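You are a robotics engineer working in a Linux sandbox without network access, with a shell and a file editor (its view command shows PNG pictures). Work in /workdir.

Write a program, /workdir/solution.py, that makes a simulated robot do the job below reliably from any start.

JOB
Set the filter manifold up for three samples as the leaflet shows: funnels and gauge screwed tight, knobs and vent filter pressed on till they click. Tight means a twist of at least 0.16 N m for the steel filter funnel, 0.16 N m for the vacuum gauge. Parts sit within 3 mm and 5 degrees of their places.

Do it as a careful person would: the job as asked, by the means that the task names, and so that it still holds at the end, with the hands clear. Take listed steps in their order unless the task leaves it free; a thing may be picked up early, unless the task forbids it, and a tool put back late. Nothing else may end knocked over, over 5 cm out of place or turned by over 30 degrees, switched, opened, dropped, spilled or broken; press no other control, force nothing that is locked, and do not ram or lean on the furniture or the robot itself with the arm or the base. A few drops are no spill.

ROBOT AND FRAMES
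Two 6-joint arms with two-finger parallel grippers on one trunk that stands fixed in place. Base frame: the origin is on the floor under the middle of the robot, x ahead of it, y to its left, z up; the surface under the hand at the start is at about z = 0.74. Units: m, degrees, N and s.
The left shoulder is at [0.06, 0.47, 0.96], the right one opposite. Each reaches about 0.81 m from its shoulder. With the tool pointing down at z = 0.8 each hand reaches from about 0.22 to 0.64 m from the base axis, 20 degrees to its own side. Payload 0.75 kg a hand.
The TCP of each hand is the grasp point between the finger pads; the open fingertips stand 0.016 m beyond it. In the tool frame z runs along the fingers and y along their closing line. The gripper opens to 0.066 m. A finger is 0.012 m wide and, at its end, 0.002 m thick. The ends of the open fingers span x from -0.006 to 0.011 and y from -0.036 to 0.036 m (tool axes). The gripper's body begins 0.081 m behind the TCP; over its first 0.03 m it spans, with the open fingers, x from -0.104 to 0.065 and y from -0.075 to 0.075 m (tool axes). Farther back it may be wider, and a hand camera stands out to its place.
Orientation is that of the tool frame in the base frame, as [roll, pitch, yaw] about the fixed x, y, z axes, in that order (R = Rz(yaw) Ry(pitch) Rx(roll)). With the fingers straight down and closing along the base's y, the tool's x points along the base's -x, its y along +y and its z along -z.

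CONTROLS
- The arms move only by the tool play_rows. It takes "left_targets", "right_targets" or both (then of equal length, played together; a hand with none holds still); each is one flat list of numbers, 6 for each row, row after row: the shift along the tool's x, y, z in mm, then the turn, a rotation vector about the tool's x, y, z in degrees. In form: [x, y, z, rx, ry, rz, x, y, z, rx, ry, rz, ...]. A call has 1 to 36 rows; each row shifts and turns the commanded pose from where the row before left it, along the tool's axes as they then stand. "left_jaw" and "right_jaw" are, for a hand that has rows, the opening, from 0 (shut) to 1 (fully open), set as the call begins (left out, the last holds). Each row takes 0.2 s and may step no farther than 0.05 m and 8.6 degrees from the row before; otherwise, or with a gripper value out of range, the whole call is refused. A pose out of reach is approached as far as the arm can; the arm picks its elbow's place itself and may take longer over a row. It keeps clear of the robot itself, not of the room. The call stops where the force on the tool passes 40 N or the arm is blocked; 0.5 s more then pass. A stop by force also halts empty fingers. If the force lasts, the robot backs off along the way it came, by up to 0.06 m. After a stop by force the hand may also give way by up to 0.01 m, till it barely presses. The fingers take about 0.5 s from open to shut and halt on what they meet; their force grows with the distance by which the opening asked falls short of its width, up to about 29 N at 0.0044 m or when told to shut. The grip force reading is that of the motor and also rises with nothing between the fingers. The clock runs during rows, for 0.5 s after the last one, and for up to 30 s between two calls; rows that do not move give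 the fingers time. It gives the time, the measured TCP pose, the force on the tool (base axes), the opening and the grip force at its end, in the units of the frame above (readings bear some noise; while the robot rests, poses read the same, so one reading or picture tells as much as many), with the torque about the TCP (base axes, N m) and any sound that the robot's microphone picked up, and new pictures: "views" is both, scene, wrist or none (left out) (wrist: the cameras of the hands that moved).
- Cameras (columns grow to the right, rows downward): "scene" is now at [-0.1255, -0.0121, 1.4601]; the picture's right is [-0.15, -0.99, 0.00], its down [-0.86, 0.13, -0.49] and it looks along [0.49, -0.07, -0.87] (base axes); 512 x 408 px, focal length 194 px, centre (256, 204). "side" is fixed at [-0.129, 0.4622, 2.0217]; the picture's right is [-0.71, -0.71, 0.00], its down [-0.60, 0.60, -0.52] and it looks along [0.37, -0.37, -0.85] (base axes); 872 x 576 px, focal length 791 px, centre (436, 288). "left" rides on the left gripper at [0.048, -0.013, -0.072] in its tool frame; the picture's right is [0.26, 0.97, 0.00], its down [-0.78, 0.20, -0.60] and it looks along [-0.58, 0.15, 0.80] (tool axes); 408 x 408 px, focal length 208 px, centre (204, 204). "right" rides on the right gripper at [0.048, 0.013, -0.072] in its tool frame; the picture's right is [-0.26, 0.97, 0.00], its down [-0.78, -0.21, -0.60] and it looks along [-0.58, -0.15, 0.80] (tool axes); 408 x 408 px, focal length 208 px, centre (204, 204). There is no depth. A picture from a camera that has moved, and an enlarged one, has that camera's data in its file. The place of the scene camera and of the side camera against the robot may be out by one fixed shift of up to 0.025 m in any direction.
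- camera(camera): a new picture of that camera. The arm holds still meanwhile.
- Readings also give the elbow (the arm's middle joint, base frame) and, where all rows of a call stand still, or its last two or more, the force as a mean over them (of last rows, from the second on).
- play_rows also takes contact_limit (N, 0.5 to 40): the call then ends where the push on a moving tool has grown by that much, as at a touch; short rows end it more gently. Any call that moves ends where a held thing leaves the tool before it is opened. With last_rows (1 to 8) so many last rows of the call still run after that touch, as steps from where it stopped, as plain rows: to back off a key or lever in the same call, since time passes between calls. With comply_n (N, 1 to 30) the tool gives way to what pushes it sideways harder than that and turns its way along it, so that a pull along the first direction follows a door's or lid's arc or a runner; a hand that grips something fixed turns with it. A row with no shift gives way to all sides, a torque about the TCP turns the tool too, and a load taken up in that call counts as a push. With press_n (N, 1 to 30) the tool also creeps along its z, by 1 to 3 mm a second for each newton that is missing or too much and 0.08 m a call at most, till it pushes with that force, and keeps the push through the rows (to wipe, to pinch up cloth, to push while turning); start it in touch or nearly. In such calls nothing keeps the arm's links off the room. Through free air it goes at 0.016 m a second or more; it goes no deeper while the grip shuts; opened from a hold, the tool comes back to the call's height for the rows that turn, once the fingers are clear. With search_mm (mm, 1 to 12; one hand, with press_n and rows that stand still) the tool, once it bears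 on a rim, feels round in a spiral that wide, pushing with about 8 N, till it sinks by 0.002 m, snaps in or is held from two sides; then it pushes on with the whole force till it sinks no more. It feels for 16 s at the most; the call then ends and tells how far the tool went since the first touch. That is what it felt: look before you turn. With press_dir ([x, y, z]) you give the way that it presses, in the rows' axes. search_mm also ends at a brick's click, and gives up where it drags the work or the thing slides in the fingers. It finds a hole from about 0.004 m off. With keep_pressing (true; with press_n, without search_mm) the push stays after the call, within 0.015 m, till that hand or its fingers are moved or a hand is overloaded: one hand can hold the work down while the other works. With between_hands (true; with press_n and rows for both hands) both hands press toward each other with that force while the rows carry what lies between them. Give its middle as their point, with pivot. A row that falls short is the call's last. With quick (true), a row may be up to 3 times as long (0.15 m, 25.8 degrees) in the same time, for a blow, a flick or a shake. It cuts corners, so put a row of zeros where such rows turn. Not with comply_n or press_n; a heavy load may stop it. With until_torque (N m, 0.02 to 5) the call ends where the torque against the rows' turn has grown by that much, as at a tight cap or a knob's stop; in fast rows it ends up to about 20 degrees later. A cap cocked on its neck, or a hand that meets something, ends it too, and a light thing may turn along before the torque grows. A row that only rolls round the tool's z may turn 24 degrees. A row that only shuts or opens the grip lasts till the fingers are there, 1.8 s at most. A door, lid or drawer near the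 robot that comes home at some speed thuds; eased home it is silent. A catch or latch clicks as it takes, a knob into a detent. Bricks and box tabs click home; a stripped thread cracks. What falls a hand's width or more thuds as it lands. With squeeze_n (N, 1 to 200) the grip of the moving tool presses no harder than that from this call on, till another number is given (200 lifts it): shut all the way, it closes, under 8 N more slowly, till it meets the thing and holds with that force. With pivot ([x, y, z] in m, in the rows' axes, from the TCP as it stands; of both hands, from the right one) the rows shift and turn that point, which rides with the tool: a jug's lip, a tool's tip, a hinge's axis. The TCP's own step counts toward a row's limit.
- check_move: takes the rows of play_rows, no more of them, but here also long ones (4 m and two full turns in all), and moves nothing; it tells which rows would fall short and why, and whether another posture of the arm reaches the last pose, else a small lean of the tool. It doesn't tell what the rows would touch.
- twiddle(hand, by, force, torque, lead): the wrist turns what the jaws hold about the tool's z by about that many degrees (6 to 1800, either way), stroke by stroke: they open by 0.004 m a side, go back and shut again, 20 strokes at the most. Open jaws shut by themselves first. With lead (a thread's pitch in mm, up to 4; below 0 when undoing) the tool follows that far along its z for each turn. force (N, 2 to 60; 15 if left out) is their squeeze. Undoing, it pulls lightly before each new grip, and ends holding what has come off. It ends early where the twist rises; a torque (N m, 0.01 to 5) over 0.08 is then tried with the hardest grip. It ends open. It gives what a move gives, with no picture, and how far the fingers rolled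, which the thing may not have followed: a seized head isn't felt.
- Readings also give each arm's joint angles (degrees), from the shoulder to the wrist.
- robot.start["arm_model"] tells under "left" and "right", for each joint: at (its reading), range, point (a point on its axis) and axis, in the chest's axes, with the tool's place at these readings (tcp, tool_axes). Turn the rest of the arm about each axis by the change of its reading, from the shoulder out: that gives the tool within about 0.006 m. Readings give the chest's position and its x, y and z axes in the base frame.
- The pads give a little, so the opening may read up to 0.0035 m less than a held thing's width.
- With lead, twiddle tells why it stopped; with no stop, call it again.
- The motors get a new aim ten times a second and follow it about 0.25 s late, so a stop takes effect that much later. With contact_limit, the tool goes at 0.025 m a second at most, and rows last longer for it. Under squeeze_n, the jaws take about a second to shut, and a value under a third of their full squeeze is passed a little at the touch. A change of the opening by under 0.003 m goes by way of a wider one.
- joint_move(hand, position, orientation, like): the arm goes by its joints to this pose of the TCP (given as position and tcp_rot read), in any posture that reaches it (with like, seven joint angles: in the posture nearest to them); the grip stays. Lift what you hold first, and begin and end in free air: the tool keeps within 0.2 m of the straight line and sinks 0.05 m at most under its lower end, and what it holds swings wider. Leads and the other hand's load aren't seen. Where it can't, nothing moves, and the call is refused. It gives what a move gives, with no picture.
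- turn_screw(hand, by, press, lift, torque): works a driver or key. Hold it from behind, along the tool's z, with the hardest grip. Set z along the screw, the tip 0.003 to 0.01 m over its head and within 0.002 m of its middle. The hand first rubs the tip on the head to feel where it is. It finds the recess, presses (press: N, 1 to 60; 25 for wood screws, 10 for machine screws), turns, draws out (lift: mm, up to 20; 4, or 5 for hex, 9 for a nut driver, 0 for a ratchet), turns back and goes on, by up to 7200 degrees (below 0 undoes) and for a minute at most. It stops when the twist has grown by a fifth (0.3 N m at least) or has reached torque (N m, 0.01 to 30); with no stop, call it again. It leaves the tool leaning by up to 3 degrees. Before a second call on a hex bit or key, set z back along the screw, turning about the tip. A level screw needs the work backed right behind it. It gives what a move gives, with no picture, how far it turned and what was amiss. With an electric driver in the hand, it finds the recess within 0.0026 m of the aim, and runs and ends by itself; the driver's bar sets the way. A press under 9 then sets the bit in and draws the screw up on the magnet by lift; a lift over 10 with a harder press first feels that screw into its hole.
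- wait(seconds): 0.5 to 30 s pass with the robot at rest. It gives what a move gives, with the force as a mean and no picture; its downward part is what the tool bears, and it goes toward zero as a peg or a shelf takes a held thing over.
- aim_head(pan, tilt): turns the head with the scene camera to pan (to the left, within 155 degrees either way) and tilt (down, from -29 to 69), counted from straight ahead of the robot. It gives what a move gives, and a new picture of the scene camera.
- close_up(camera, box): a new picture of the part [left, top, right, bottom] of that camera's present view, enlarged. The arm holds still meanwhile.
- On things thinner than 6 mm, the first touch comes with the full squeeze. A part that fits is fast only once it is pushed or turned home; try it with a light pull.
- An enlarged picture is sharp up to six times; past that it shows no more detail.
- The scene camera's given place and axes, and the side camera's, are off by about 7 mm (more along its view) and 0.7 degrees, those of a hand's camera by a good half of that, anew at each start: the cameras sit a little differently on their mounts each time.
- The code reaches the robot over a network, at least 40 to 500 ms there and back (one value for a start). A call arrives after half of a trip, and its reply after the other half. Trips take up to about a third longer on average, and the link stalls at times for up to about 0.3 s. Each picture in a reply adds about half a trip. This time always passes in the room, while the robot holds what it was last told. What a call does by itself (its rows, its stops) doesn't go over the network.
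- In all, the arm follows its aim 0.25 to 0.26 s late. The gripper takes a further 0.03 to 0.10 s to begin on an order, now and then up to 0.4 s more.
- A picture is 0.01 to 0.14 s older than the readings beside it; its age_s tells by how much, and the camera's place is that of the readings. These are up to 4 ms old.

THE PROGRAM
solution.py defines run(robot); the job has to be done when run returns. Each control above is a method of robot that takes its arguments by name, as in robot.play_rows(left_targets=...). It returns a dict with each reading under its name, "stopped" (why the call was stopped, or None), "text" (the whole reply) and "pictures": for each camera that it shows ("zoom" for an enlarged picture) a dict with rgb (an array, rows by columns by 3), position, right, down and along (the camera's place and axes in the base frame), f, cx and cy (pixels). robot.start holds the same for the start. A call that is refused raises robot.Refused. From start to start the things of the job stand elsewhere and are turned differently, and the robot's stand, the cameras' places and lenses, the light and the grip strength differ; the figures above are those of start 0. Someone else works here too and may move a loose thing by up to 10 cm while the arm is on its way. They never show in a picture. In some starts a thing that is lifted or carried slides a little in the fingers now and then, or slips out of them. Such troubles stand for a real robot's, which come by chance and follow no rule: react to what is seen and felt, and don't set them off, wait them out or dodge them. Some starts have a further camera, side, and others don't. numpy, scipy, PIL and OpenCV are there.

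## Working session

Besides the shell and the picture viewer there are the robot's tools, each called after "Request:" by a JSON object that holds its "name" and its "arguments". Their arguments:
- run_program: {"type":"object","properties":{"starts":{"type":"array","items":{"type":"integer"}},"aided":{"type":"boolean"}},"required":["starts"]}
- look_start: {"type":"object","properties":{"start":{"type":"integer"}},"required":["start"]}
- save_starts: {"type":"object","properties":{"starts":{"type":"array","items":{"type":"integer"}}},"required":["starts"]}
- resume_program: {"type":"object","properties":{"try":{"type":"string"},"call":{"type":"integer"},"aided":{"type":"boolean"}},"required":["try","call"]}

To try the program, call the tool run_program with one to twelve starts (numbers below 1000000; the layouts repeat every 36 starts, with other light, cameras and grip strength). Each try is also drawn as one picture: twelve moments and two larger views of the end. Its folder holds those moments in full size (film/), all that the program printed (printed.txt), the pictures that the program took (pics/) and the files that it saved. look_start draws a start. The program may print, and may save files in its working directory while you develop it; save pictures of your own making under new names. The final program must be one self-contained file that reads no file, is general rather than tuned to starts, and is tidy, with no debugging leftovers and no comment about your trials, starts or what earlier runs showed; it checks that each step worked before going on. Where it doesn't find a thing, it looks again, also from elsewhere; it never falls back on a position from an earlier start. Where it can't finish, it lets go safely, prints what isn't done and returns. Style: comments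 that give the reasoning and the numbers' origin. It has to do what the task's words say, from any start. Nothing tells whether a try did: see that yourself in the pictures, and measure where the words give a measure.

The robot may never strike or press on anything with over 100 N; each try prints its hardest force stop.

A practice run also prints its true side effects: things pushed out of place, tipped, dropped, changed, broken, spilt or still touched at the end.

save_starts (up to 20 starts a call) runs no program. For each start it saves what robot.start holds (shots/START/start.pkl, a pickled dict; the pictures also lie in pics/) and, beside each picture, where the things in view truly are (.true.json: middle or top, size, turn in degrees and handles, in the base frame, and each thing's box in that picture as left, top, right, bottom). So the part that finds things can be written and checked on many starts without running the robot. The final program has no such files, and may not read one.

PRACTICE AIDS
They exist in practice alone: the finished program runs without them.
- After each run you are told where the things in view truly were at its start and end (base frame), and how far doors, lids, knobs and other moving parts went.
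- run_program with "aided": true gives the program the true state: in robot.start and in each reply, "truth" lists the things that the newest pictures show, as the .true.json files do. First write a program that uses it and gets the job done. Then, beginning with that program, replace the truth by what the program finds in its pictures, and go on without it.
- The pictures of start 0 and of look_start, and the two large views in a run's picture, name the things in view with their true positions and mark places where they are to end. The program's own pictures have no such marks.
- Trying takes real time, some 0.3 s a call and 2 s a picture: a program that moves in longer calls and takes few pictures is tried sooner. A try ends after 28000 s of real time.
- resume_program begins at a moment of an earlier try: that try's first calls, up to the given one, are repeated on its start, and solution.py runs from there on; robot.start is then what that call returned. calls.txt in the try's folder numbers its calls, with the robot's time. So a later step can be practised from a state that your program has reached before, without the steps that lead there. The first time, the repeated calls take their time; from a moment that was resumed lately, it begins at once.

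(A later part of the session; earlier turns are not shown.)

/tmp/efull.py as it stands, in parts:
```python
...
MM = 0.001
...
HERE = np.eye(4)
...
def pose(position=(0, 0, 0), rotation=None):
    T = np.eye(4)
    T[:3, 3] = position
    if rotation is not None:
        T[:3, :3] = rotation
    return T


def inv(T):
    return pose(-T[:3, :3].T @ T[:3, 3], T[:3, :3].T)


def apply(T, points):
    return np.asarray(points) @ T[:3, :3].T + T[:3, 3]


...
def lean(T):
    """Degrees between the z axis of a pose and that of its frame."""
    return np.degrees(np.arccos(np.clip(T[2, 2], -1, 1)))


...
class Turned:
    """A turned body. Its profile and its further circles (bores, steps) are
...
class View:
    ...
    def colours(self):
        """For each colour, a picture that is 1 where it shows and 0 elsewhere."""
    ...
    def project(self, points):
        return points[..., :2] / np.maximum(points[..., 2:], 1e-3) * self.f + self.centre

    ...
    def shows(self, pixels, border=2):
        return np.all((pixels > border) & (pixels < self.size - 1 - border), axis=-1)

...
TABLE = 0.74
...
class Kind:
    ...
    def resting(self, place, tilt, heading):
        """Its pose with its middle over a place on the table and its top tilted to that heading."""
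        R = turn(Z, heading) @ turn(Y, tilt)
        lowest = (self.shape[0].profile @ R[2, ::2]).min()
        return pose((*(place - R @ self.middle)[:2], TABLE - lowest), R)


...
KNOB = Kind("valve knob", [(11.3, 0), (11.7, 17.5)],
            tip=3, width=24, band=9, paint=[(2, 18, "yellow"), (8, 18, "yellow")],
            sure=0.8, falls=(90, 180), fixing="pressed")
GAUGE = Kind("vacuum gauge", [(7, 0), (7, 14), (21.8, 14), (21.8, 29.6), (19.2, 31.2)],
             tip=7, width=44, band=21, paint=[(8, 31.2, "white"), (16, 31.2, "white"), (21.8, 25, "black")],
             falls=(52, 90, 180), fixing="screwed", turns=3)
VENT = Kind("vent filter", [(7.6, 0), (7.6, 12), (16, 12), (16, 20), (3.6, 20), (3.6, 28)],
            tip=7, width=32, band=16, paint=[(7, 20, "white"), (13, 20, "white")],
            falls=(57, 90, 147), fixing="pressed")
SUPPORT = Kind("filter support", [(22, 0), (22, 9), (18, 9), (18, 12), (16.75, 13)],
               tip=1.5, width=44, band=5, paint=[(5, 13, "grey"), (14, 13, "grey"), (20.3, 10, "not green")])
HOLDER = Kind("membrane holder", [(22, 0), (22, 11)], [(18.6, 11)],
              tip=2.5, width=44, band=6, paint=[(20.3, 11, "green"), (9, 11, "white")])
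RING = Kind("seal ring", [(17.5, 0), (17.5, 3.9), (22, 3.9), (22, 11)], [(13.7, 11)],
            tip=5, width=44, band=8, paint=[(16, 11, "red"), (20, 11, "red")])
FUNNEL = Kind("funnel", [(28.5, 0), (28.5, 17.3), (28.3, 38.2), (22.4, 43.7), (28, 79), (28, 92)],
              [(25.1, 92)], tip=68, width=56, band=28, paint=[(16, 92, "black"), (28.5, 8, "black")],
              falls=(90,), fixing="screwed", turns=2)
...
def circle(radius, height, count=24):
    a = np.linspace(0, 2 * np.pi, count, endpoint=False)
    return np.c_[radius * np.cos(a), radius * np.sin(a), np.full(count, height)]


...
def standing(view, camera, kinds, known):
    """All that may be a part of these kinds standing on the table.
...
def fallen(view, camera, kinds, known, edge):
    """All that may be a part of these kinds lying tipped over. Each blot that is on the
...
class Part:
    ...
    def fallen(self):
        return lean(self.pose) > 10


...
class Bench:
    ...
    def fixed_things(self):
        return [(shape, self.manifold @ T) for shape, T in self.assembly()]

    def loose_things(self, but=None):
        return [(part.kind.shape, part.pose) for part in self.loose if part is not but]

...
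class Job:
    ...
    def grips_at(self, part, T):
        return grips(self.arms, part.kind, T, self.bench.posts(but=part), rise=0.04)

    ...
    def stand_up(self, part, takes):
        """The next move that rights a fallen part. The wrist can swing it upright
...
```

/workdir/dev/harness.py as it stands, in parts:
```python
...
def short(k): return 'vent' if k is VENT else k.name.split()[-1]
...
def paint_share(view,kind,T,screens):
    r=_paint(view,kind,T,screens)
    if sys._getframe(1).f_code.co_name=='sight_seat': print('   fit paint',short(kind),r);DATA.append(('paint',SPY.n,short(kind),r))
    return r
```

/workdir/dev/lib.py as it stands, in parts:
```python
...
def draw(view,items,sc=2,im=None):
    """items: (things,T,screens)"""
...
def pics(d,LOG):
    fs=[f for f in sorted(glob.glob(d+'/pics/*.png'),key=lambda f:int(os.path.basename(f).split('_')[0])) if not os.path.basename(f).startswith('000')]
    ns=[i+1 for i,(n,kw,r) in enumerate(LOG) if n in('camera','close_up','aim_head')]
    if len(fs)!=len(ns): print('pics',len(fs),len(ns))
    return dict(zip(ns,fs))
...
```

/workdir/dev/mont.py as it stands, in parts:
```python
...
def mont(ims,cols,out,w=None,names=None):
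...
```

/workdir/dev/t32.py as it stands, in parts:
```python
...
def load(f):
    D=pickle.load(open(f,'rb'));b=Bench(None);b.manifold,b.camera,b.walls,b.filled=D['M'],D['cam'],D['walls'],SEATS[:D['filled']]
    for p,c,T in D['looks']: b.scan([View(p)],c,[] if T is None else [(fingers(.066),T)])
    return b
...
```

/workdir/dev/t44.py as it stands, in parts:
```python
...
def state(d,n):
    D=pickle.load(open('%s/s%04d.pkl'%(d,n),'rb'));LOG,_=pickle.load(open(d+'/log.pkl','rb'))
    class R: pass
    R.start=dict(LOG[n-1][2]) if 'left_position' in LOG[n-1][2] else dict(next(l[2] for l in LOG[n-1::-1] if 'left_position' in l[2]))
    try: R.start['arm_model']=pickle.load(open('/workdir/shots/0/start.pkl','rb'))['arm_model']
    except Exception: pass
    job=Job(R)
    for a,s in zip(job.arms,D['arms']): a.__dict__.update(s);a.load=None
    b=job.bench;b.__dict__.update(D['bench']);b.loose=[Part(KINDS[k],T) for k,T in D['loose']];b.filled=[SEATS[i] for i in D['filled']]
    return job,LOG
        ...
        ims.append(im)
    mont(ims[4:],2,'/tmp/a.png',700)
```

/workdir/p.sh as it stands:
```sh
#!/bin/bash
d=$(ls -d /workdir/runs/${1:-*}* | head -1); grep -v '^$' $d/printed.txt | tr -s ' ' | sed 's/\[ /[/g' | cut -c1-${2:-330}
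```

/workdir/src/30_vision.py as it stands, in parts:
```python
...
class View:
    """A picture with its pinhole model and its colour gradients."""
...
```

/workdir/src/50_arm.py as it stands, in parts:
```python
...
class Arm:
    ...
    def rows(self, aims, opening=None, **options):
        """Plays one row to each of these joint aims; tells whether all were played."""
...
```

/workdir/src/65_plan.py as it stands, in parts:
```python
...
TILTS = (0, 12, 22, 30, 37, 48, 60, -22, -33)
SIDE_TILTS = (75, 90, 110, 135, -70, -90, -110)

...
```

Request:
{"name": "run_program", "arguments": {"starts": [110,117], "aided": true}}

```text
start 110: the program ran to its end; ended at 113 s after 42 calls; force stops 0; side effects: none; picture: runs/024_start110/film.png
truly, at the start (base frame, m): steel filter support middle [0.274, 0.002, 0.746], turned -164.0 degrees; green membrane holder middle [0.562, -0.186, 0.745], turned 83.0 degrees; red seal ring middle [0.32, -0.532, 0.745], turned -37.0 degrees; funnel lid middle [0.59, -0.581, 0.753], turned 10.0 degrees; steel filter support middle [0.325, -0.125, 0.746], turned 97.0 degrees; green membrane holder middle [0.599, 0.049, 0.745], turned -32.0 degrees; red seal ring middle [0.416, -0.543, 0.745], turned -146.0 degrees; funnel lid middle [0.564, -0.366, 0.753], turned 157.0 degrees; steel filter support middle [0.323, 0.105, 0.746], turned -59.0 degrees; green membrane holder middle [0.378, 0.233, 0.745], turned 52.0 degrees; red seal ring middle [0.338, -0.742, 0.745], turned -161.0 degrees; funnel lid middle [0.34, -0.628, 0.753], turned -164.0 degrees; steel filter funnel middle [0.447, 0.054, 0.786], turned 81.0 degrees; yellow valve knob middle [0.508, -0.779, 0.749], turned 85.0 degrees; steel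 filter funnel middle [0.593, -0.064, 0.786], turned 141.0 degrees; yellow valve knob middle [0.318, -0.309, 0.749], turned 132.0 degrees
truly, at the end (base frame, m): steel filter support middle [0.274, 0.002, 0.746], turned -164.0 degrees; green membrane holder middle [0.562, -0.186, 0.745], turned 83.0 degrees; red seal ring middle [0.32, -0.532, 0.745], turned -37.0 degrees; funnel lid middle [0.59, -0.581, 0.753], turned 10.0 degrees; steel filter support middle [0.325, -0.125, 0.746], turned 97.0 degrees; green membrane holder middle [0.599, 0.049, 0.745], turned -32.0 degrees; red seal ring middle [0.416, -0.543, 0.745], turned -146.0 degrees; funnel lid middle [0.564, -0.366, 0.753], turned 157.0 degrees; steel filter support middle [0.323, 0.105, 0.746], turned -59.0 degrees; green membrane holder middle [0.378, 0.233, 0.745], turned 52.0 degrees; red seal ring middle [0.338, -0.742, 0.745], turned -161.0 degrees; funnel lid middle [0.34, -0.628, 0.753], turned -164.0 degrees; steel filter funnel middle [0.447, 0.054, 0.786], turned 81.0 degrees; yellow valve knob middle [0.5, -0.704, 0.749], turned 86.0 degrees; steel filter funnel middle [0.593, -0.064, 0.786], turned 141.0 degrees; yellow valve knob middle [0.318, -0.309, 0.749], turned 132.0 degrees

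start 117: the program ran to its end; ended at 87 s after 36 calls; force stops 0; side effects: none; picture: runs/024_start117/film.png
truly, at the start (base frame, m): steel filter support middle [0.573, -0.047, 0.746], turned -5.0 degrees; green membrane holder middle [0.279, -0.257, 0.745], turned 146.0 degrees; red seal ring middle [0.423, -0.691, 0.745], turned -63.0 degrees; funnel lid middle [0.566, -0.299, 0.753], turned -34.0 degrees; steel filter support middle [0.336, 0.154, 0.746], turned 72.0 degrees; green membrane holder middle [0.603, 0.089, 0.745], turned 6.0 degrees; red seal ring middle [0.684, -0.637, 0.745], turned 6.0 degrees; funnel lid middle [0.514, -0.543, 0.753], turned 173.0 degrees; steel filter support middle [0.269, 0.133, 0.746], turned -84.0 degrees; green membrane holder middle [0.525, 0.23, 0.745], turned 11.0 degrees; red seal ring middle [0.38, -0.517, 0.745], turned 20.0 degrees; funnel lid middle [0.434, -0.786, 0.753], turned 20.0 degrees; steel filter funnel middle [0.352, 0.038, 0.786], turned -91.0 degrees; yellow valve knob middle [0.269, -0.578, 0.749], turned 27.0 degrees; steel filter funnel middle [0.477, 0.113, 0.786], turned -6.0 degrees; yellow valve knob middle [0.354, -0.705, 0.749], turned 88.0 degrees
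truly, at the end (base frame, m): steel filter support middle [0.573, -0.047, 0.746], turned -5.0 degrees; green membrane holder middle [0.279, -0.257, 0.745], turned 146.0 degrees; red seal ring middle [0.423, -0.691, 0.745], turned -63.0 degrees; funnel lid middle [0.566, -0.299, 0.753], turned -34.0 degrees; steel filter support middle [0.336, 0.154, 0.746], turned 72.0 degrees; green membrane holder middle [0.603, 0.089, 0.745], turned 6.0 degrees; red seal ring middle [0.684, -0.637, 0.745], turned 6.0 degrees; funnel lid middle [0.514, -0.543, 0.753], turned 173.0 degrees; steel filter support middle [0.269, 0.133, 0.746], turned -84.0 degrees; green membrane holder middle [0.525, 0.23, 0.745], turned 11.0 degrees; red seal ring middle [0.38, -0.517, 0.745], turned 20.0 degrees; funnel lid middle [0.434, -0.786, 0.753], turned 20.0 degrees; steel filter funnel middle [0.352, 0.038, 0.786], turned -91.0 degrees; yellow valve knob middle [0.269, -0.578, 0.749], turned 27.0 degrees; steel filter funnel middle [0.477, 0.113, 0.786], turned -6.0 degrees; yellow valve knob middle [0.508, -0.65, 0.749], turned 88.0 degrees
```

```bash
cd /workdir; ./p.sh 024_start110 200 | grep -v missing| tail -22; ./p.sh 024_start117 200 | tail -16
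```

```text
 #11 fit find_camera sh 0.78 n 407 sur 3.9 [-12.6 3.9 7.7 0. -0.3 -0.1]
 #11 fit sight_manifold sh 0.60 n 505 sur 1.8 [-21.1 -9.7 5.3 -2. 3.8 3. ]
 #14 fit find_camera sh 0.75 n 384 sur 2.5 [4.6 -0. -5.1 -0.5 -0. 0. ]
 #14 fit find_camera sh 0.75 n 383 sur 1.9 [0. -1.3 1.3 -0.5 -0. 0. ]
 #14 fit find_camera sh 0.75 n 385 sur 3.0 [-4.6 -2.5 7.7 -0.6 -0. -0. ]
 #14 fit find_camera sh 0.65 n 340 sur 4.6 [-7.1 -0.7 7.3 -0.2 -0.1 1.1]
 #14 fit find_camera sh 0.80 n 405 sur 2.5 [4.6 -0.1 -5. -0.5 -0.1 0. ]
 #14 fit find_camera sh 0.80 n 405 sur 1.9 [0. -1.3 1.4 -0.5 -0.1 0. ]
 #14 fit find_camera sh 0.80 n 405 sur 3.0 [-4.6 -2.5 7.8 -0.5 -0.1 0. ]
 #14 fit find_camera sh 0.70 n 364 sur 4.8 [-7. -0.7 7.1 -0.3 -0.1 1.2]
 #14 fit sight_manifold sh 0.72 n 535 sur 1.6 [-28. -15.6 -2.2 0.6 2.6 0. ]
 #18 fit sight_part knob sh 0.88 n 60 sur 1.5 [0.9 -2.6 -1.5 -0.6 -0.2 -0. ]
 #20 fit sight_part knob sh 0.94 n 84 sur 0.9 [0.3 -0.6 -0.5 -0.1 -0.1 -0. ]
 #24 fit look knob sh 0.90 n 61 sur 0.6 [0.1 0. -0.2 0.5 0.8 0. ]
NO WAY 0
#30 LOOKED
 #40 fit sight_manifold sh 0.72 n 372 sur 1.3 [2.5 -0.8 0.2 -0.1 0.1 -0. ]
 #40 fit inspect knob sh 0.48 n 31 sur 2.5 [0.4 -0.1 -1.4 4.2 1.6 -0.8]
 #40 fit perched knob sh 0.58 n 32 sur 3.0 [0.1 -0. -2.4 -5.8 -13. 1.5]
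 fit paint knob 0.0
[(np.float64(0.8), array([353.2, -430.3, 740. ]), 0), (np.float64(0.66), array([337.7, -296.4, 740. ]), 0), (np.float64(0.63), array([519.4, -690.3, 740. ]), 0), (np.float64(0.8), array([353.1, -430.2
real 149 cpu 48 robot 112.6 calls 42
 #14 fit find_camera sh 0.80 n 409 sur 2.9 [2.9 -1. -6.1 -0. -0.7 -0.2]
 #14 fit find_camera sh 0.80 n 409 sur 2.5 [-1.7 -2.2 0.3 -0. -0.7 -0.2]
 #14 fit find_camera sh 0.80 n 409 sur 3.4 [-6.3 -3.5 6.7 -0. -0.7 -0.2]
 #14 fit find_camera sh 0.67 n 351 sur 4.3 [-8.7 -1.6 6.4 0.1 -0.6 0.8]
 #14 fit find_camera sh 0.87 n 441 sur 2.8 [2.8 -1. -5.9 -0. -0.7 -0.2]
 #14 fit find_camera sh 0.87 n 440 sur 2.4 [-1.8 -2.2 0.5 -0. -0.7 -0.2]
 #14 fit find_camera sh 0.87 n 440 sur 3.4 [-6.4 -3.4 6.9 -0. -0.7 -0.2]
 #14 fit find_camera sh 0.65 n 342 sur 4.4 [-8.7 -1.5 6.4 0.1 -0.5 0.9]
 #14 fit sight_manifold sh 0.65 n 486 sur 2.2 [0.1 20.3 -0.1 -1.1 -0.8 -3. ]
 #16 fit sight_part knob sh 0.93 n 63 sur 1.6 [2.9 -1.6 0.3 -0.5 -0.5 0. ]
 #18 fit sight_part knob sh 0.86 n 73 sur 1.2 [0.2 -0.7 -0.5 -0.3 -0.2 0. ]
 #22 fit look knob sh 0.94 n 65 sur 0.5 [-0.1 0. -0.1 0.5 0.3 0. ]
NO WAY 0
#28 LOOKED
[(np.float64(0.97), array([513.6, -677.6, 740. ]), 0), (np.float64(0.85), array([263.5, -738.2, 740. ]), 0), (np.float64(0.89), array([275. , -604.5, 740. ]), 0), (np.float64(0.89), array([513.5, -677
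real 123 cpu 42 robot 86.6 calls 36
```

```bash
cd /workdir; sed -i 's/SIDE_TILTS = (75, 90, 110, 135, -70, -90, -110)/SIDE_TILTS = (75, 90, 110, 135, -70, -90, -110, -122)/' src/65_plan.py; cd dev; cat > t47.py <<'E'
from t44 import *
job,LOG=state('/workdir/runs/024_start117',36);b=job.bench
p=min([p for p in b.loose if p.kind is KNOB],key=lambda p:norm(p.pose[:2,3]-(.5,-.68)))
for kind in (KNOB,GAUGE,VENT,RING,HOLDER,SUPPORT,FUNNEL):
  for at in ((.513,-.677,TABLE),(.33,-.38,TABLE)):
    p.kind=kind;p.pose=kind.resting(np.array(at),180 if kind is not VENT else 147,0);out=[]
    for _ in range(3):
        if not p.fallen: break
        takes=job.grips_at(p,p.pose);way=takes and job.stand_up(p,takes)
        if not way: out.append(('NO WAY',len(takes)));break
        c,take,put,T=way;out.append((take.arm.side,take.tilt,'cost %.0f'%c,round(lean(T))));p.pose=T
    print(kind.name,at,out)
E
python t47.py; cd ..; ./build.sh dev/e11.py
```

```text
valve knob (0.513, -0.677, 0.74) [('NO WAY', 0)]
valve knob (0.33, -0.38, 0.74) [('NO WAY', 0)]
vacuum gauge (0.513, -0.677, 0.74) [('NO WAY', 0)]
vacuum gauge (0.33, -0.38, 0.74) [('NO WAY', 0)]
vent filter (0.513, -0.677, 0.74) [('right', 135, 'cost 23', 90), ('right', 48, 'cost 15', 0)]
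vent filter (0.33, -0.38, 0.74) [('right', 135, 'cost 25', 90), ('right', 48, 'cost 15', 0)]
seal ring (0.513, -0.677, 0.74) [('NO WAY', 0)]
seal ring (0.33, -0.38, 0.74) [('NO WAY', 0)]
membrane holder (0.513, -0.677, 0.74) [('NO WAY', 0)]
membrane holder (0.33, -0.38, 0.74) [('NO WAY', 0)]
filter support (0.513, -0.677, 0.74) [('NO WAY', 0)]
filter support (0.33, -0.38, 0.74) [('NO WAY', 0)]
funnel (0.513, -0.677, 0.74) [('right', -122, 'cost 26', 90), ('right', 60, 'cost 13', 0)]
funnel (0.33, -0.38, 0.74) [('right', 135, 'cost 29', 90), ('right', 60, 'cost 13', 0)]
```

```bash
cd /workdir; sed -i 's/-110, -122)/-110, -130)/' src/65_plan.py; cd dev; python t47.py; cd ..; ./build.sh dev/e11.py
```

```text
valve knob (0.513, -0.677, 0.74) [('right', -130, 'cost 40', 90), ('right', 48, 'cost 17', 0)]
valve knob (0.33, -0.38, 0.74) [('NO WAY', 0)]
vacuum gauge (0.513, -0.677, 0.74) [('NO WAY', 0)]
vacuum gauge (0.33, -0.38, 0.74) [('NO WAY', 0)]
vent filter (0.513, -0.677, 0.74) [('right', 135, 'cost 23', 90), ('right', 48, 'cost 15', 0)]
vent filter (0.33, -0.38, 0.74) [('right', 135, 'cost 25', 90), ('right', 48, 'cost 15', 0)]
seal ring (0.513, -0.677, 0.74) [('NO WAY', 0)]
seal ring (0.33, -0.38, 0.74) [('NO WAY', 0)]
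membrane holder (0.513, -0.677, 0.74) [('right', -130, 'cost 36', 90), ('right', -33, 'cost 15', 0)]
membrane holder (0.33, -0.38, 0.74) [('NO WAY', 0)]
filter support (0.513, -0.677, 0.74) [('right', -130, 'cost 32', 90), ('right', -33, 'cost 15', 0)]
filter support (0.33, -0.38, 0.74) [('NO WAY', 0)]
funnel (0.513, -0.677, 0.74) [('right', -130, 'cost 26', 90), ('right', 60, 'cost 13', 0)]
funnel (0.33, -0.38, 0.74) [('right', -130, 'cost 28', 90), ('right', 60, 'cost 13', 0)]
```

Request:
{"name": "run_program", "arguments": {"starts": [110,117], "aided": true}}

```text
start 110: the program ran to its end; ended at 228 s after 81 calls; force stops 0; side effects: none; picture: runs/025_start110/film.png
truly, at the start (base frame, m): steel filter support middle [0.274, 0.002, 0.746], turned -164.0 degrees; green membrane holder middle [0.562, -0.186, 0.745], turned 83.0 degrees; red seal ring middle [0.32, -0.532, 0.745], turned -37.0 degrees; funnel lid middle [0.59, -0.581, 0.753], turned 10.0 degrees; steel filter support middle [0.325, -0.125, 0.746], turned 97.0 degrees; green membrane holder middle [0.599, 0.049, 0.745], turned -32.0 degrees; red seal ring middle [0.416, -0.543, 0.745], turned -146.0 degrees; funnel lid middle [0.564, -0.366, 0.753], turned 157.0 degrees; steel filter support middle [0.323, 0.105, 0.746], turned -59.0 degrees; green membrane holder middle [0.378, 0.233, 0.745], turned 52.0 degrees; red seal ring middle [0.338, -0.742, 0.745], turned -161.0 degrees; funnel lid middle [0.34, -0.628, 0.753], turned -164.0 degrees; steel filter funnel middle [0.447, 0.054, 0.786], turned 81.0 degrees; yellow valve knob middle [0.508, -0.779, 0.749], turned 85.0 degrees; steel filter funnel middle [0.593, -0.064, 0.786], turned 141.0 degrees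; yellow valve knob middle [0.318, -0.309, 0.749], turned 132.0 degrees
truly, at the end (base frame, m): steel filter support middle [0.274, 0.002, 0.746], turned -164.0 degrees; green membrane holder middle [0.562, -0.186, 0.745], turned 83.0 degrees; red seal ring middle [0.32, -0.532, 0.745], turned -37.0 degrees; funnel lid middle [0.59, -0.581, 0.753], turned 10.0 degrees; steel filter support middle [0.325, -0.125, 0.746], turned 97.0 degrees; green membrane holder middle [0.599, 0.049, 0.745], turned -32.0 degrees; red seal ring middle [0.416, -0.543, 0.745], turned -146.0 degrees; funnel lid middle [0.564, -0.366, 0.753], turned 157.0 degrees; steel filter support middle [0.323, 0.105, 0.746], turned -59.0 degrees; green membrane holder middle [0.378, 0.233, 0.745], turned 52.0 degrees; red seal ring middle [0.338, -0.742, 0.745], turned -161.0 degrees; funnel lid middle [0.34, -0.628, 0.753], turned -164.0 degrees; steel filter funnel middle [0.447, 0.054, 0.786], turned 81.0 degrees; yellow valve knob middle [0.554, -0.705, 0.749], turned -141.0 degrees; steel filter funnel middle [0.593, -0.064, 0.786], turned 141.0 degrees; yellow valve knob middle [0.318, -0.309, 0.749], turned 132.0 degrees

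start 117: the program ran to its end; ended at 227 s after 79 calls; force stops 0; side effects: none; picture: runs/025_start117/film.png
truly, at the start (base frame, m): steel filter support middle [0.573, -0.047, 0.746], turned -5.0 degrees; green membrane holder middle [0.279, -0.257, 0.745], turned 146.0 degrees; red seal ring middle [0.423, -0.691, 0.745], turned -63.0 degrees; funnel lid middle [0.566, -0.299, 0.753], turned -34.0 degrees; steel filter support middle [0.336, 0.154, 0.746], turned 72.0 degrees; green membrane holder middle [0.603, 0.089, 0.745], turned 6.0 degrees; red seal ring middle [0.684, -0.637, 0.745], turned 6.0 degrees; funnel lid middle [0.514, -0.543, 0.753], turned 173.0 degrees; steel filter support middle [0.269, 0.133, 0.746], turned -84.0 degrees; green membrane holder middle [0.525, 0.23, 0.745], turned 11.0 degrees; red seal ring middle [0.38, -0.517, 0.745], turned 20.0 degrees; funnel lid middle [0.434, -0.786, 0.753], turned 20.0 degrees; steel filter funnel middle [0.352, 0.038, 0.786], turned -91.0 degrees; yellow valve knob middle [0.269, -0.578, 0.749], turned 27.0 degrees; steel filter funnel middle [0.477, 0.113, 0.786], turned -6.0 degrees; yellow valve knob middle [0.354, -0.705, 0.749], turned 88.0 degrees
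truly, at the end (base frame, m):
```

```bash
cd /workdir; for s in 110 117; do ./p.sh 025_start$s 900 | grep -Ev "missing|find_camera"| tail -20 | sed 's/np.float64//g;s/array//g'; done
```

```text
 #18 fit sight_part knob sh 0.88 n 59 sur 1.4 [2. -2.6 -1.7 -0.5 -0.2 -0. ]
 #20 fit sight_part knob sh 0.93 n 83 sur 1.0 [0.1 -1. -0.7 -0.1 -0. -0. ]
 #24 fit look knob sh 0.96 n 66 sur 0.6 [0.2 0.1 -0.2 0.5 0.6 0. ]
#27 RIGHT right -130 cost 34 [515. -685.1 751.7] 90
 #29 fit sight_part knob sh 0.76 n 64 sur 1.9 [2. -4.4 2.1 3. 3.5 0. ]
 #31 fit sight_part knob sh 0.78 n 72 sur 2.5 [1.7 -4.6 0.9 -8. -4.7 0. ]
 #37 fit look knob sh 0.70 n 58 sur 4.2 [5.3 -0.5 -0.6 0.9 -6.1 0. ]
 #37 fit look knob sh 0.68 n 58 sur 2.8 [5.7 -0.6 5.3 0.7 -6.3 0. ]
#40 RIGHT right 48 cost 17 [575. -686.4 740. ] 0
 #43 fit sight_part knob sh 0.69 n 50 sur 2.5 [-1.9 6. -4.7 2. 8.4 -0. ]
 #45 fit sight_part knob sh 0.68 n 63 sur 2.0 [-1.3 -0.4 1.1 -0.8 -5.8 0. ]
 #49 fit look knob sh 1.00 n 61 sur 1.7 [2.5 -0.2 -0.6 -0.1 -3.3 0. ]
#55 LOOKED
 TILTED yellow valve knob [0.554, -0.705, 0.749] 180
 #65 fit sight_manifold sh 0.73 n 362 sur 1.3 [2.6 -0.3 0.5 -0.1 0. -0. ]
 #65 fit inspect knob sh 0.40 n 26 sur 2.1 [0.4 -0.1 -1.3 3.3 1.7 -0.3]
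 #65 fit perched knob sh 0.59 n 34 sur 3.2 [0.4 -0.2 -3.8 -5.9 -13.3 2.9]
 fit paint knob 0.0
[((0.75), ([353.2, -430.3, 740. ]), 0), ((0.66), ([337.7, -296.4, 740. ]), 0), ((0.42), ([574. , -692.5, 740. ]), 0), ((0.82), ([353.1, -430.3, 740. ]), 0), ((0.85), ([337.6, -296.4, 740. ]), 0), ((0.39), ([573.9, -692.5, 740. ]), 0), ((0.53), ([353.1, -430.1, 740. ]), 0), ((0.7), ([569.6, -683.7, 740. ]), 0), ((0.29), ([343.2, -432.6, 740. ]), 0), ((0.86), ([333.9, -293.2, 740. ]), 0), ((0.76), ([349.2, -426.3, 740. ]), 0), ((0.68), ([353. , -430.3, 740. ]), 0), ((0.73), ([337.6, -295.6, 740. ]), 0), ((0.2), ([570.3, -686.2, 740. ]), 0), ((0.46), ([562.9, -688.8, 752.2]), 94), ((0.33), ([563.2, -688.6, 752.3]), 94), ((0.52), ([564.5, -6
real 240 cpu 79 robot 227.7 calls 81
 #16 fit sight_part knob sh 0.93 n 63 sur 1.6 [2.9 -1. 1.1 -0.4 -0.4 0. ]
 #18 fit sight_part knob sh 0.88 n 75 sur 1.9 [0.2 -0.3 -1.2 -0.3 -0.2 0. ]
 #22 fit look knob sh 0.94 n 64 sur 0.6 [0. 0. 0. 0.6 0.3 0. ]
#25 RIGHT right -130 cost 40 [595. -499.8 751.7] 90
 #27 fit sight_part knob sh 0.80 n 69 sur 1.3 [-0.7 2.2 0.7 -4.4 -1.3 -0.4]
 #29 fit sight_part knob sh 0.73 n 69 sur 0.8 [-1.5 1.4 -0.8 -1.2 1.2 -0.1]
 #34 fit look knob sh 0.78 n 61 sur 2.6 [1.6 -0.1 0.2 -0.2 6.6 -0. ]
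 #34 fit look knob sh 0.74 n 59 sur 1.6 [1.7 -0.1 6.2 -0.1 6.7 -0. ]
#37 RIGHT right 48 cost 17 [595. -448.6 740. ] 0
 #40 fit sight_part knob sh 0.64 n 46 sur 1.7 [-2.8 -0.4 -4. -1.2 1.5 0.1]
 #42 fit sight_part knob sh 0.71 n 65 sur 0.6 [0.4 0. -0. -0.3 1.4 0. ]
 #47 fit look knob sh 0.95 n 57 sur 2.0 [2.8 -0.2 -0.3 0.5 -3.7 0. ]
 #47 fit look knob sh 0.95 n 57 sur 1.6 [2.8 -0.2 5.7 0.5 -3.7 0. ]
#53 LOOKED
 #63 fit sight_manifold sh 0.74 n 409 sur 1.4 [-1. -0.9 -0.8 -0.3 0.3 -0. ]
 #63 fit inspect knob sh 0.37 n 24 sur 3.2 [0.2 0.1 -1.4 5.7 2.4 0.1]
 #63 fit perched knob sh 0.47 n 26 sur 3.1 [0.3 -0. -4.2 -3.4 -12.5 -4.6]
 fit paint knob 0.0
[((0.88), ([263.5, -738.2, 740. ]), 0), ((0.89), ([275. , -604.5, 740. ]), 0), ((0.09), ([594.3, -451.4, 740. ]), 0), ((0.08), ([594.5, -451.2, 740. ]), 0), ((0.0), ([263.5, -738.1, 740. ]), 0), ((0.84), ([264.5, -738.5, 740. ]), 0), ((0.87), ([276.1, -603.4, 740. ]), 0), ((0.79), ([592.8, -451.2, 740. ]), 0), ((0.67), ([274.4, -607. , 740. ]), 0), ((0.03), ([699.7, -393.8, 740. ]), 0), ((0.0), ([711.3, -472.5, 740. ]), 0), ((0.0), ([704.9, -441.5, 740. ]), 0), ((0.04), ([707.1, -473.5, 740. ]), 0), ((0.01), ([699.2, -391.2, 740. ]), 0), ((0.14), ([593.8, -448.1, 740. ]), 0), ((0.46), ([582.5, -450.1, 750. ]), 79), ((0.37), ([583.1, -450
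real 239 cpu 78 robot 227.0 calls 79
```

```bash
cd /workdir/dev; cat > t48.py <<'E'
from t44 import *
ims=[]
for d,ns in (('025_start110',(20,55,61,64,67,69)),('025_start117',(18,53,62,65,67,75))):
    d='/workdir/runs/'+d;LOG,_=pickle.load(open(d+'/log.pkl','rb'));P=pics(d,LOG)
    for n in ns:
        n=min(P,key=lambda k:abs(k-n-.1));im=cv2.imread(P[n]);cv2.putText(im,str(n),(10,30),0,1,(0,255,255),2);ims.append(im)
    job,_=state(d,len(LOG));print([((apply(p.pose,p.kind.middle)*1e3).round(),round(lean(p.pose))) for p in job.bench.loose if p.kind is KNOB])
mont(ims,4,'/tmp/a.png',400)
E
python t48.py; sed -n '/def colours/,/^    def /p' ../src/30_vision.py
```

```text
[(array([ 570., -684.,  749.]), 173), (array([ 334., -293.,  749.]), 0), (array([ 353., -430.,  749.]), 0)]
[(array([ 595., -452.,  748.]), 177), (array([ 275., -604.,  749.]), 0), (array([ 264., -738.,  749.]), 0)]
    def colours(self):
        """For each colour, a picture that is 1 where it shows and 0 elsewhere."""
        r, g, b = cv2.split(cv2.GaussianBlur(self.rgb.astype(np.float32), (0, 0), 0.7))
        bright = np.maximum(r, np.maximum(g, b)).clip(0, 255)
        shade = np.dstack([(r - g) / (bright + 20), (b - g) / (bright + 20), bright])
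        found = {name: cv2.inRange(shade, *bounds) / np.float32(255) for name, bounds in COLOURS.items()}
        # A dark spot in the yellow is a knob's bore, which tells its underside from its top.
        found["yellow"] *= bright > 0.85 * cv2.morphologyEx(bright, cv2.MORPH_CLOSE, np.ones((11, 11)))
        return found | {"not " + name: 1 - found[name] for name in ("table", "green")}

    def project(self, points):
```

View /tmp/a.png

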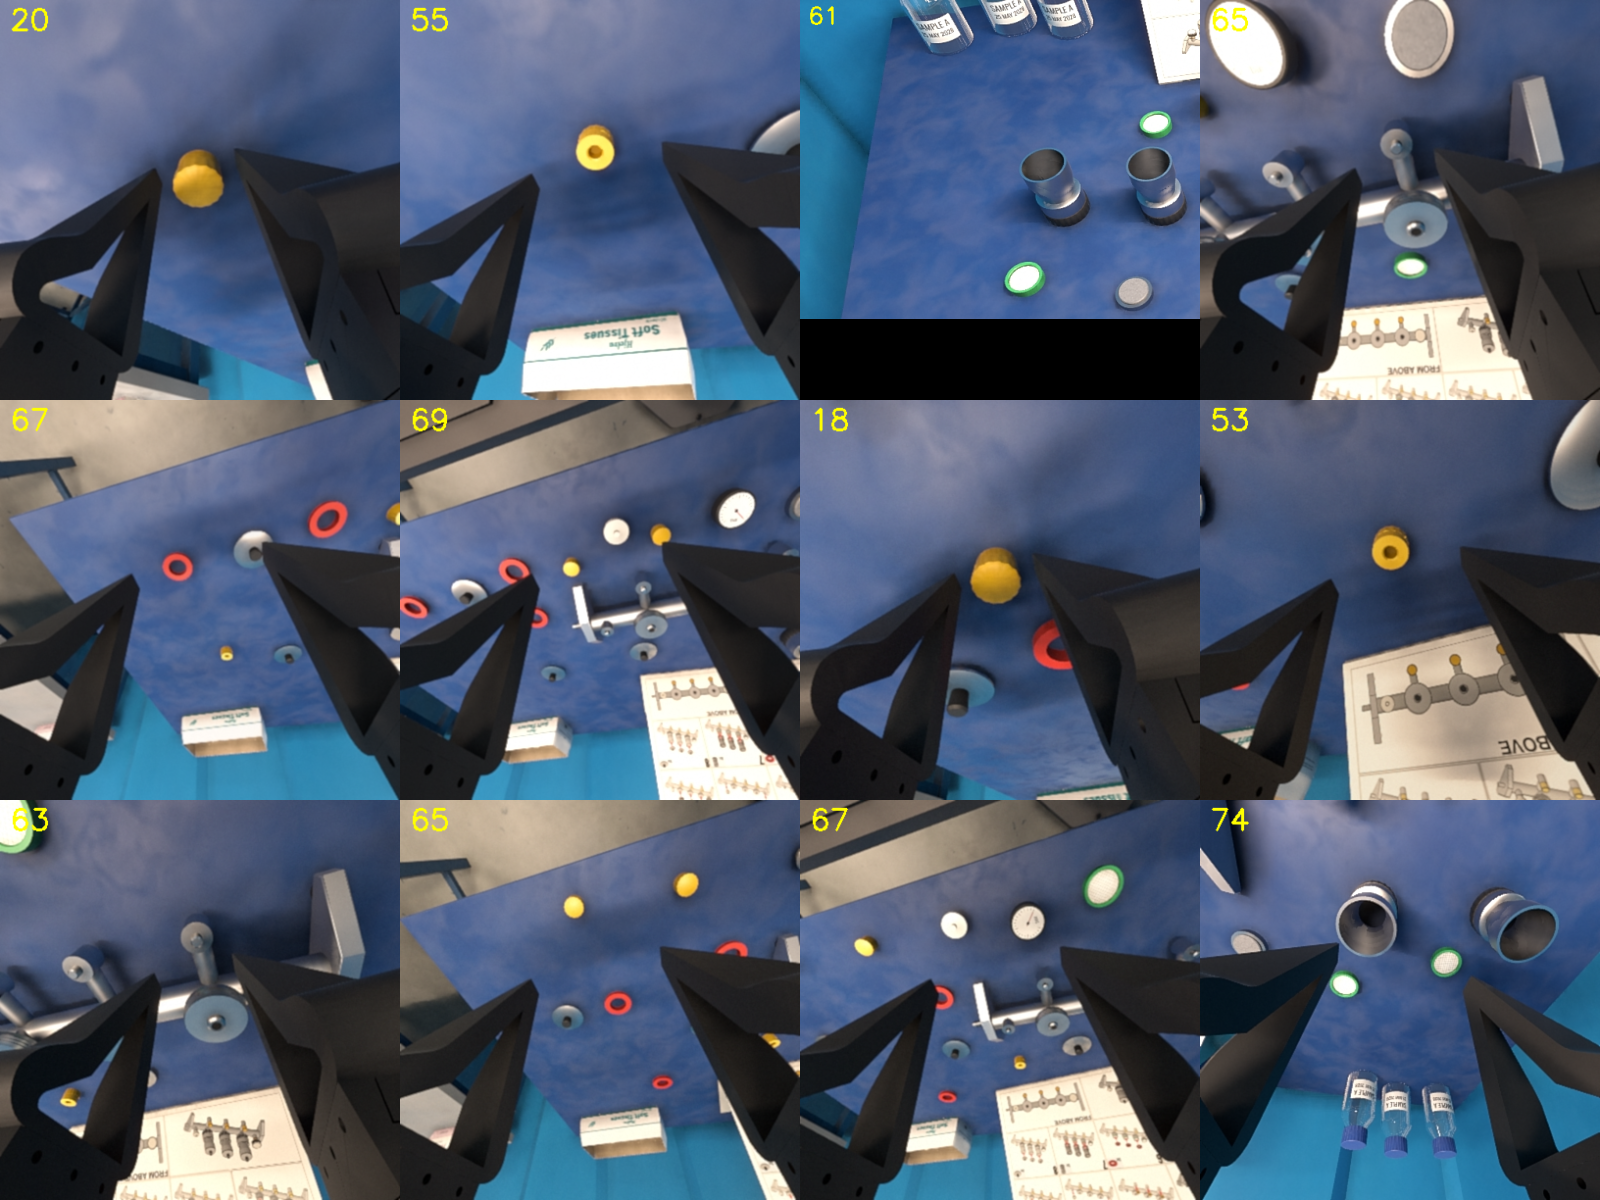

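```bash
cd /workdir/dev; sed -n '/^COLOURS/,/^}/p' ../src/30_vision.py; cat > t49.py <<'E'
from t44 import *
KNOB.shape=[Turned([(11.3, 0), (11.7, 17.5)],[(4,0)])]
ds=sorted(glob.glob('/workdir/runs/02[13]_*'))[int(sys.argv[1])::2]
for d in ds:
    n=int(sorted(glob.glob(d+'/s0*.pkl'))[0][-8:-4]);job,LOG=state(d,n);b=job.bench;P=pics(d,LOG)
    V=[View(pic(P[k])) for k in range(1,10) if k in P and LOG[k-1][0]=='close_up']
    known=b.fixed_things()+[(p.kind.shape,p.pose) for p in b.loose if p.kind is not KNOB]
    S=[s for v in V for s in [*standing(v,b.camera,[KNOB],b.fixed_things()),*fallen(v,b.camera,[KNOB],known,.15)]];out=[]
    for p in b.loose:
        if p.kind is KNOB:
            N=[s for s in S if norm(apply(s.pose,KNOB.middle)[:2]-p.pose[:2,3])<.02]
            st=max([s for s in N if lean(s.pose)<1],key=lambda s:s.score,default=None)
            out.append('%.2f(p%.2f) %.2f %.2f'%(st.score if st else 0,paint_share(st.view,KNOB,inv(b.camera)@st.pose,[]) if st else 0,max([s.score for s in N if 40<lean(s.pose)<140],default=0),max([s.score for s in N if lean(s.pose)>140],default=0)))
    print(d[14:],' | '.join(out),flush=True)
E
python t49.py 0 > /tmp/o0 & python t49.py 1 > /tmp/o1; wait; cat /tmp/o0 /tmp/o1
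```

```text
COLOURS = {
    "yellow": ((-0.12, -1, 70), (0.3, -0.13, 255)),
    "red": ((0.3, -0.2, 60), (1, 0.15, 255)),
    "green": ((-1, -1, 40), (-0.2, -0.1, 255)),
    "white": ((-0.1, -0.12, 150), (0.1, 0.1, 255)),
    "grey": ((-0.1, -0.1, 80), (0.1, 0.09, 235)),
    "black": ((-0.2, -0.12, 0), (0.15, 0.18, 105)),
    "steel": ((-0.3, -0.12, 85), (0.1, 0.19, 255)),
    "table": ((-0.3, 0.17, 45), (-0.02, 0.5, 255)),
}
021_start108 1.00(p1.00) 0.75 0.74 | 0.94(p1.00) 0.66 0.70 | 0.89(p1.00) 0.66 0.72
021_start42 0.94(p1.00) 0.70 0.64 | 0.37(p0.80) 0.41 0.25 | 0.56(p1.00) 0.53 0.41
021_start80 1.00(p1.00) 0.73 0.75 | 0.97(p1.00) 0.68 0.73 | 0.97(p1.00) 0.65 0.67
021_start82 0.98(p1.00) 0.70 0.73 | 0.94(p1.00) 0.66 0.70 | 0.89(p1.00) 0.64 0.68
021_start84 0.95(p1.00) 0.70 0.70 | 0.89(p1.00) 0.63 0.70 | 0.88(p1.00) 0.70 0.65
021_start88 1.00(p1.00) 0.76 0.69 | 1.00(p1.00) 0.76 0.73 | 0.88(p1.00) 0.63 0.68
023_start110 0.72(p0.60) 0.74 0.70 | 0.87(p0.87) 0.66 0.71 | 0.86(p1.00) 0.64 0.67
023_start112 1.00(p1.00) 0.70 0.77 | 0.89(p1.00) 0.59 0.73 | 0.04(p0.06) 0.39 0.12
023_start114 0.97(p1.00) 0.64 0.75 | 0.30(p0.70) 0.35 0.22 | 0.00(p0.00) 0.34 0.02
023_start116 1.00(p1.00) 0.73 0.69 | 0.97(p1.00) 0.71 0.77 | 0.97(p1.00) 0.71 0.73
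023_start47 1.00(p1.00) 0.72 0.69 | 1.00(p1.00) 0.71 0.74 | 0.98(p1.00) 0.69 0.71
023_start82 0.97(p1.00) 0.69 0.70 | 0.90(p1.00) 0.68 0.68 | 0.86(p1.00) 0.61 0.68
021_start109 1.00(p1.00) 0.72 0.71 | 1.00(p1.00) 0.72 0.69 | 1.00(p1.00) 0.69 0.74
021_start75 1.00(p1.00) 0.70 0.71 | 0.97(p1.00) 0.75 0.67 | 0.94(p1.00) 0.62 0.70
021_start81 0.97(p1.00) 0.76 0.69 | 0.94(p1.00) 0.67 0.68 | 0.89(p1.00) 0.66 0.68
021_start83 1.00(p1.00) 0.72 0.63 | 0.97(p1.00) 0.72 0.70 | 0.95(p1.00) 0.72 0.71
021_start87 0.91(p1.00) 0.73 0.70 | 0.87(p1.00) 0.65 0.69 | 0.86(p1.00) 0.61 0.64
021_start89 1.00(p1.00) 0.75 0.73 | 0.97(p1.00) 0.68 0.69 | 0.97(p1.00) 0.73 0.67
023_start111 1.00(p1.00) 0.67 0.71 | 0.94(p1.00) 0.63 0.67 | 0.91(p1.00) 0.70 0.68
023_start113 1.00(p1.00) 0.73 0.71 | 0.97(p1.00) 0.68 0.73 | 0.97(p1.00) 0.69 0.72
023_start115 1.00(p1.00) 0.71 0.70 | 1.00(p1.00) 0.73 0.73 | 0.89(p1.00) 0.60 0.62
023_start45 1.00(p1.00) 0.72 0.71 | 0.97(p1.00) 0.67 0.66 | 0.86(p1.00) 0.66 0.68
023_start53 0.97(p1.00) 0.71 0.69 | 0.97(p1.00) 0.68 0.73 | 0.95(p1.00) 0.65 0.71
023_start83 1.00(p1.00) 0.68 0.68 | 1.00(p1.00) 0.72 0.71 | 1.00(p1.00) 0.72 0.65
```

```bash
cd /workdir/dev; cat > t50.py <<'E'
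from t44 import *
seen=set();rows=[]
for d in sorted(glob.glob('/workdir/runs/0[12]*_*'))[::-1]:
    f=sorted(glob.glob(d+'/s0*.pkl'));st=d.split('start')[-1]
    if not f or st in seen or not os.path.exists(d+'/log.pkl'): continue
    try: job,LOG=state(d,int(f[0][-8:-4]))
    except Exception as e: continue
    b=job.bench;P=pics(d,LOG);seen.add(st)
    V=[View(pic(P[k])) for k in range(1,10) if k in P and LOG[k-1][0]=='close_up']
    for p in b.loose:
        best=0;col=None
        for v in V:
            at=v.project(apply(inv(b.camera)@p.pose,circle(p.kind.paint[0][0]*MM+MM,p.kind.paint[0][1]*MM)))
            if v.shows(at).all():
                s=paint_share(v,p.kind,inv(b.camera)@p.pose,[(sh,inv(b.camera)@T) for sh,T in b.fixed_things()+b.loose_things(p)])
                if s>=best: best=s;col=np.median(v.rgb[at[:,1].astype(int),at[:,0].astype(int)],0)
        if col is not None: rows.append((short(p.kind),best,st,col.astype(int).tolist()))
print(len(seen))
for k in KINDS: print(short(k),[('%.2f'%r[1],r[2],r[3]) for r in sorted(r for r in rows if r[0]==short(k))[:6]])
print(sorted([r[3][::-1]+[r[2]] for r in rows if r[0]=='knob'])[::-1][:8])
print(sorted([[r[3][2]-r[3][1]]+r[3]+[r[2]] for r in rows if r[0]=='vent'])[:8])
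E
python t50.py
```

```text
53
knob [('0.00', '110', [87, 122, 182]), ('0.00', '117', [53, 76, 120]), ('0.00', '40', [87, 78, 72]), ('0.00', '72', [82, 115, 187]), ('0.04', '4', [75, 69, 62]), ('0.04', '76', [104, 96, 91])]
gauge [('0.71', '87', [255, 255, 255]), ('0.71', '111', [233, 252, 254]), ('0.73', '51', [253, 252, 245]), ('0.74', '113', [255, 255, 255]), ('0.75', '72', [252, 255, 255]), ('0.77', '112', [255, 254, 254])]
vent [('1.00', '11', [224, 224, 211]), ('1.00', '41', [228, 231, 223]), ('1.00', '44', [235, 240, 237]), ('1.00', '0', [205, 204, 202]), ('1.00', '1', [248, 235, 220]), ('1.00', '10', [248, 245, 232])]
support [('0.01', '79', [182, 161, 153]), ('0.50', '79', [165, 146, 140]), ('0.62', '79', [167, 148, 140]), ('0.99', '113', [153, 156, 170]), ('0.99', '83', [228, 215, 205]), ('1.00', '117', [149, 143, 144])]
holder [('0.00', '89', [67, 75, 76]), ('0.38', '42', [77, 147, 118]), ('0.44', '42', [68, 140, 97]), ('0.66', '53', [60, 70, 65]), ('0.71', '85', [94, 151, 119]), ('0.71', '13', [119, 189, 143])]
ring [('0.97', '83', [254, 144, 128]), ('0.98', '40', [255, 115, 97]), ('1.00', '51', [254, 148, 138]), ('1.00', '45', [252, 88, 75]), ('1.00', '0', [198, 69, 57]), ('1.00', '0', [201, 76, 63])]
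funnel [('0.34', '114', [33, 30, 35]), ('0.37', '11', [60, 62, 64]), ('0.42', '83', [79, 74, 70]), ('0.46', '42', [42, 40, 38]), ('0.46', '113', [39, 39, 43]), ('0.51', '76', [61, 61, 66])]
lid [('0.00', '72', [74, 111, 181]), ('0.33', '78', [66, 86, 126]), ('0.37', '79', [100, 114, 126]), ('0.40', '79', [107, 112, 122]), ('0.43', '72', [71, 81, 93]), ('0.45', '113', [50, 54, 66])]
[[187, 115, 82, '72'], [185, 233, 233, '78'], [182, 122, 87, '110'], [181, 254, 253, '51'], [180, 255, 255, '115'], [177, 255, 255, '110'], [174, 250, 250, '108'], [173, 255, 254, '51']]
[[-19, 249, 239, 220, '13'], [-19, 255, 255, 236, '83'], [-18, 252, 241, 223, '80'], [-18, 255, 254, 236, '110'], [-15, 248, 235, 220, '1'], [-15, 255, 255, 240, '4'], [-14, 254, 250, 236, '42'], [-13, 224, 224, 211, '11']]
```

```bash
cd /workdir/dev; cat > t51.py <<'E'
from t44 import *
ims=[]
for d,n,r in (('023_start110',16,range(4,10)),('024_start110',42,range(30,42)),('023_start110',94,range(94,104))):
    d='/workdir/runs/'+d;job,LOG=state(d,n);b=job.bench;P=pics(d,LOG)
    for k in r:
        if k in P and LOG[k-1][0]=='close_up':
            v=View(pic(P[k]))
            for s in standing(v,b.camera,[KNOB],b.fixed_things()):
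                T=inv(s.camera)@s.pose;c=tuple(v.project(apply(T,KNOB.middle)))
                im=cv2.getRectSubPix(draw(v,[([(KNOB.shape,HERE)],T,[])],sc=4),(200,200),tuple(4*np.array(c)))
                m=cv2.resize(cv2.getRectSubPix(np.uint8(v.colours['yellow']*255),(50,50),c),(200,200))
                cv2.putText(im,'%.2f'%s.score,(0,20),0,.6,(0,255,255),2);ims+=[im,cv2.cvtColor(m,cv2.COLOR_GRAY2BGR)]
mont(ims[:24],8,'/tmp/a.png',200)
E
python t51.py
```

```text
(no output)
```

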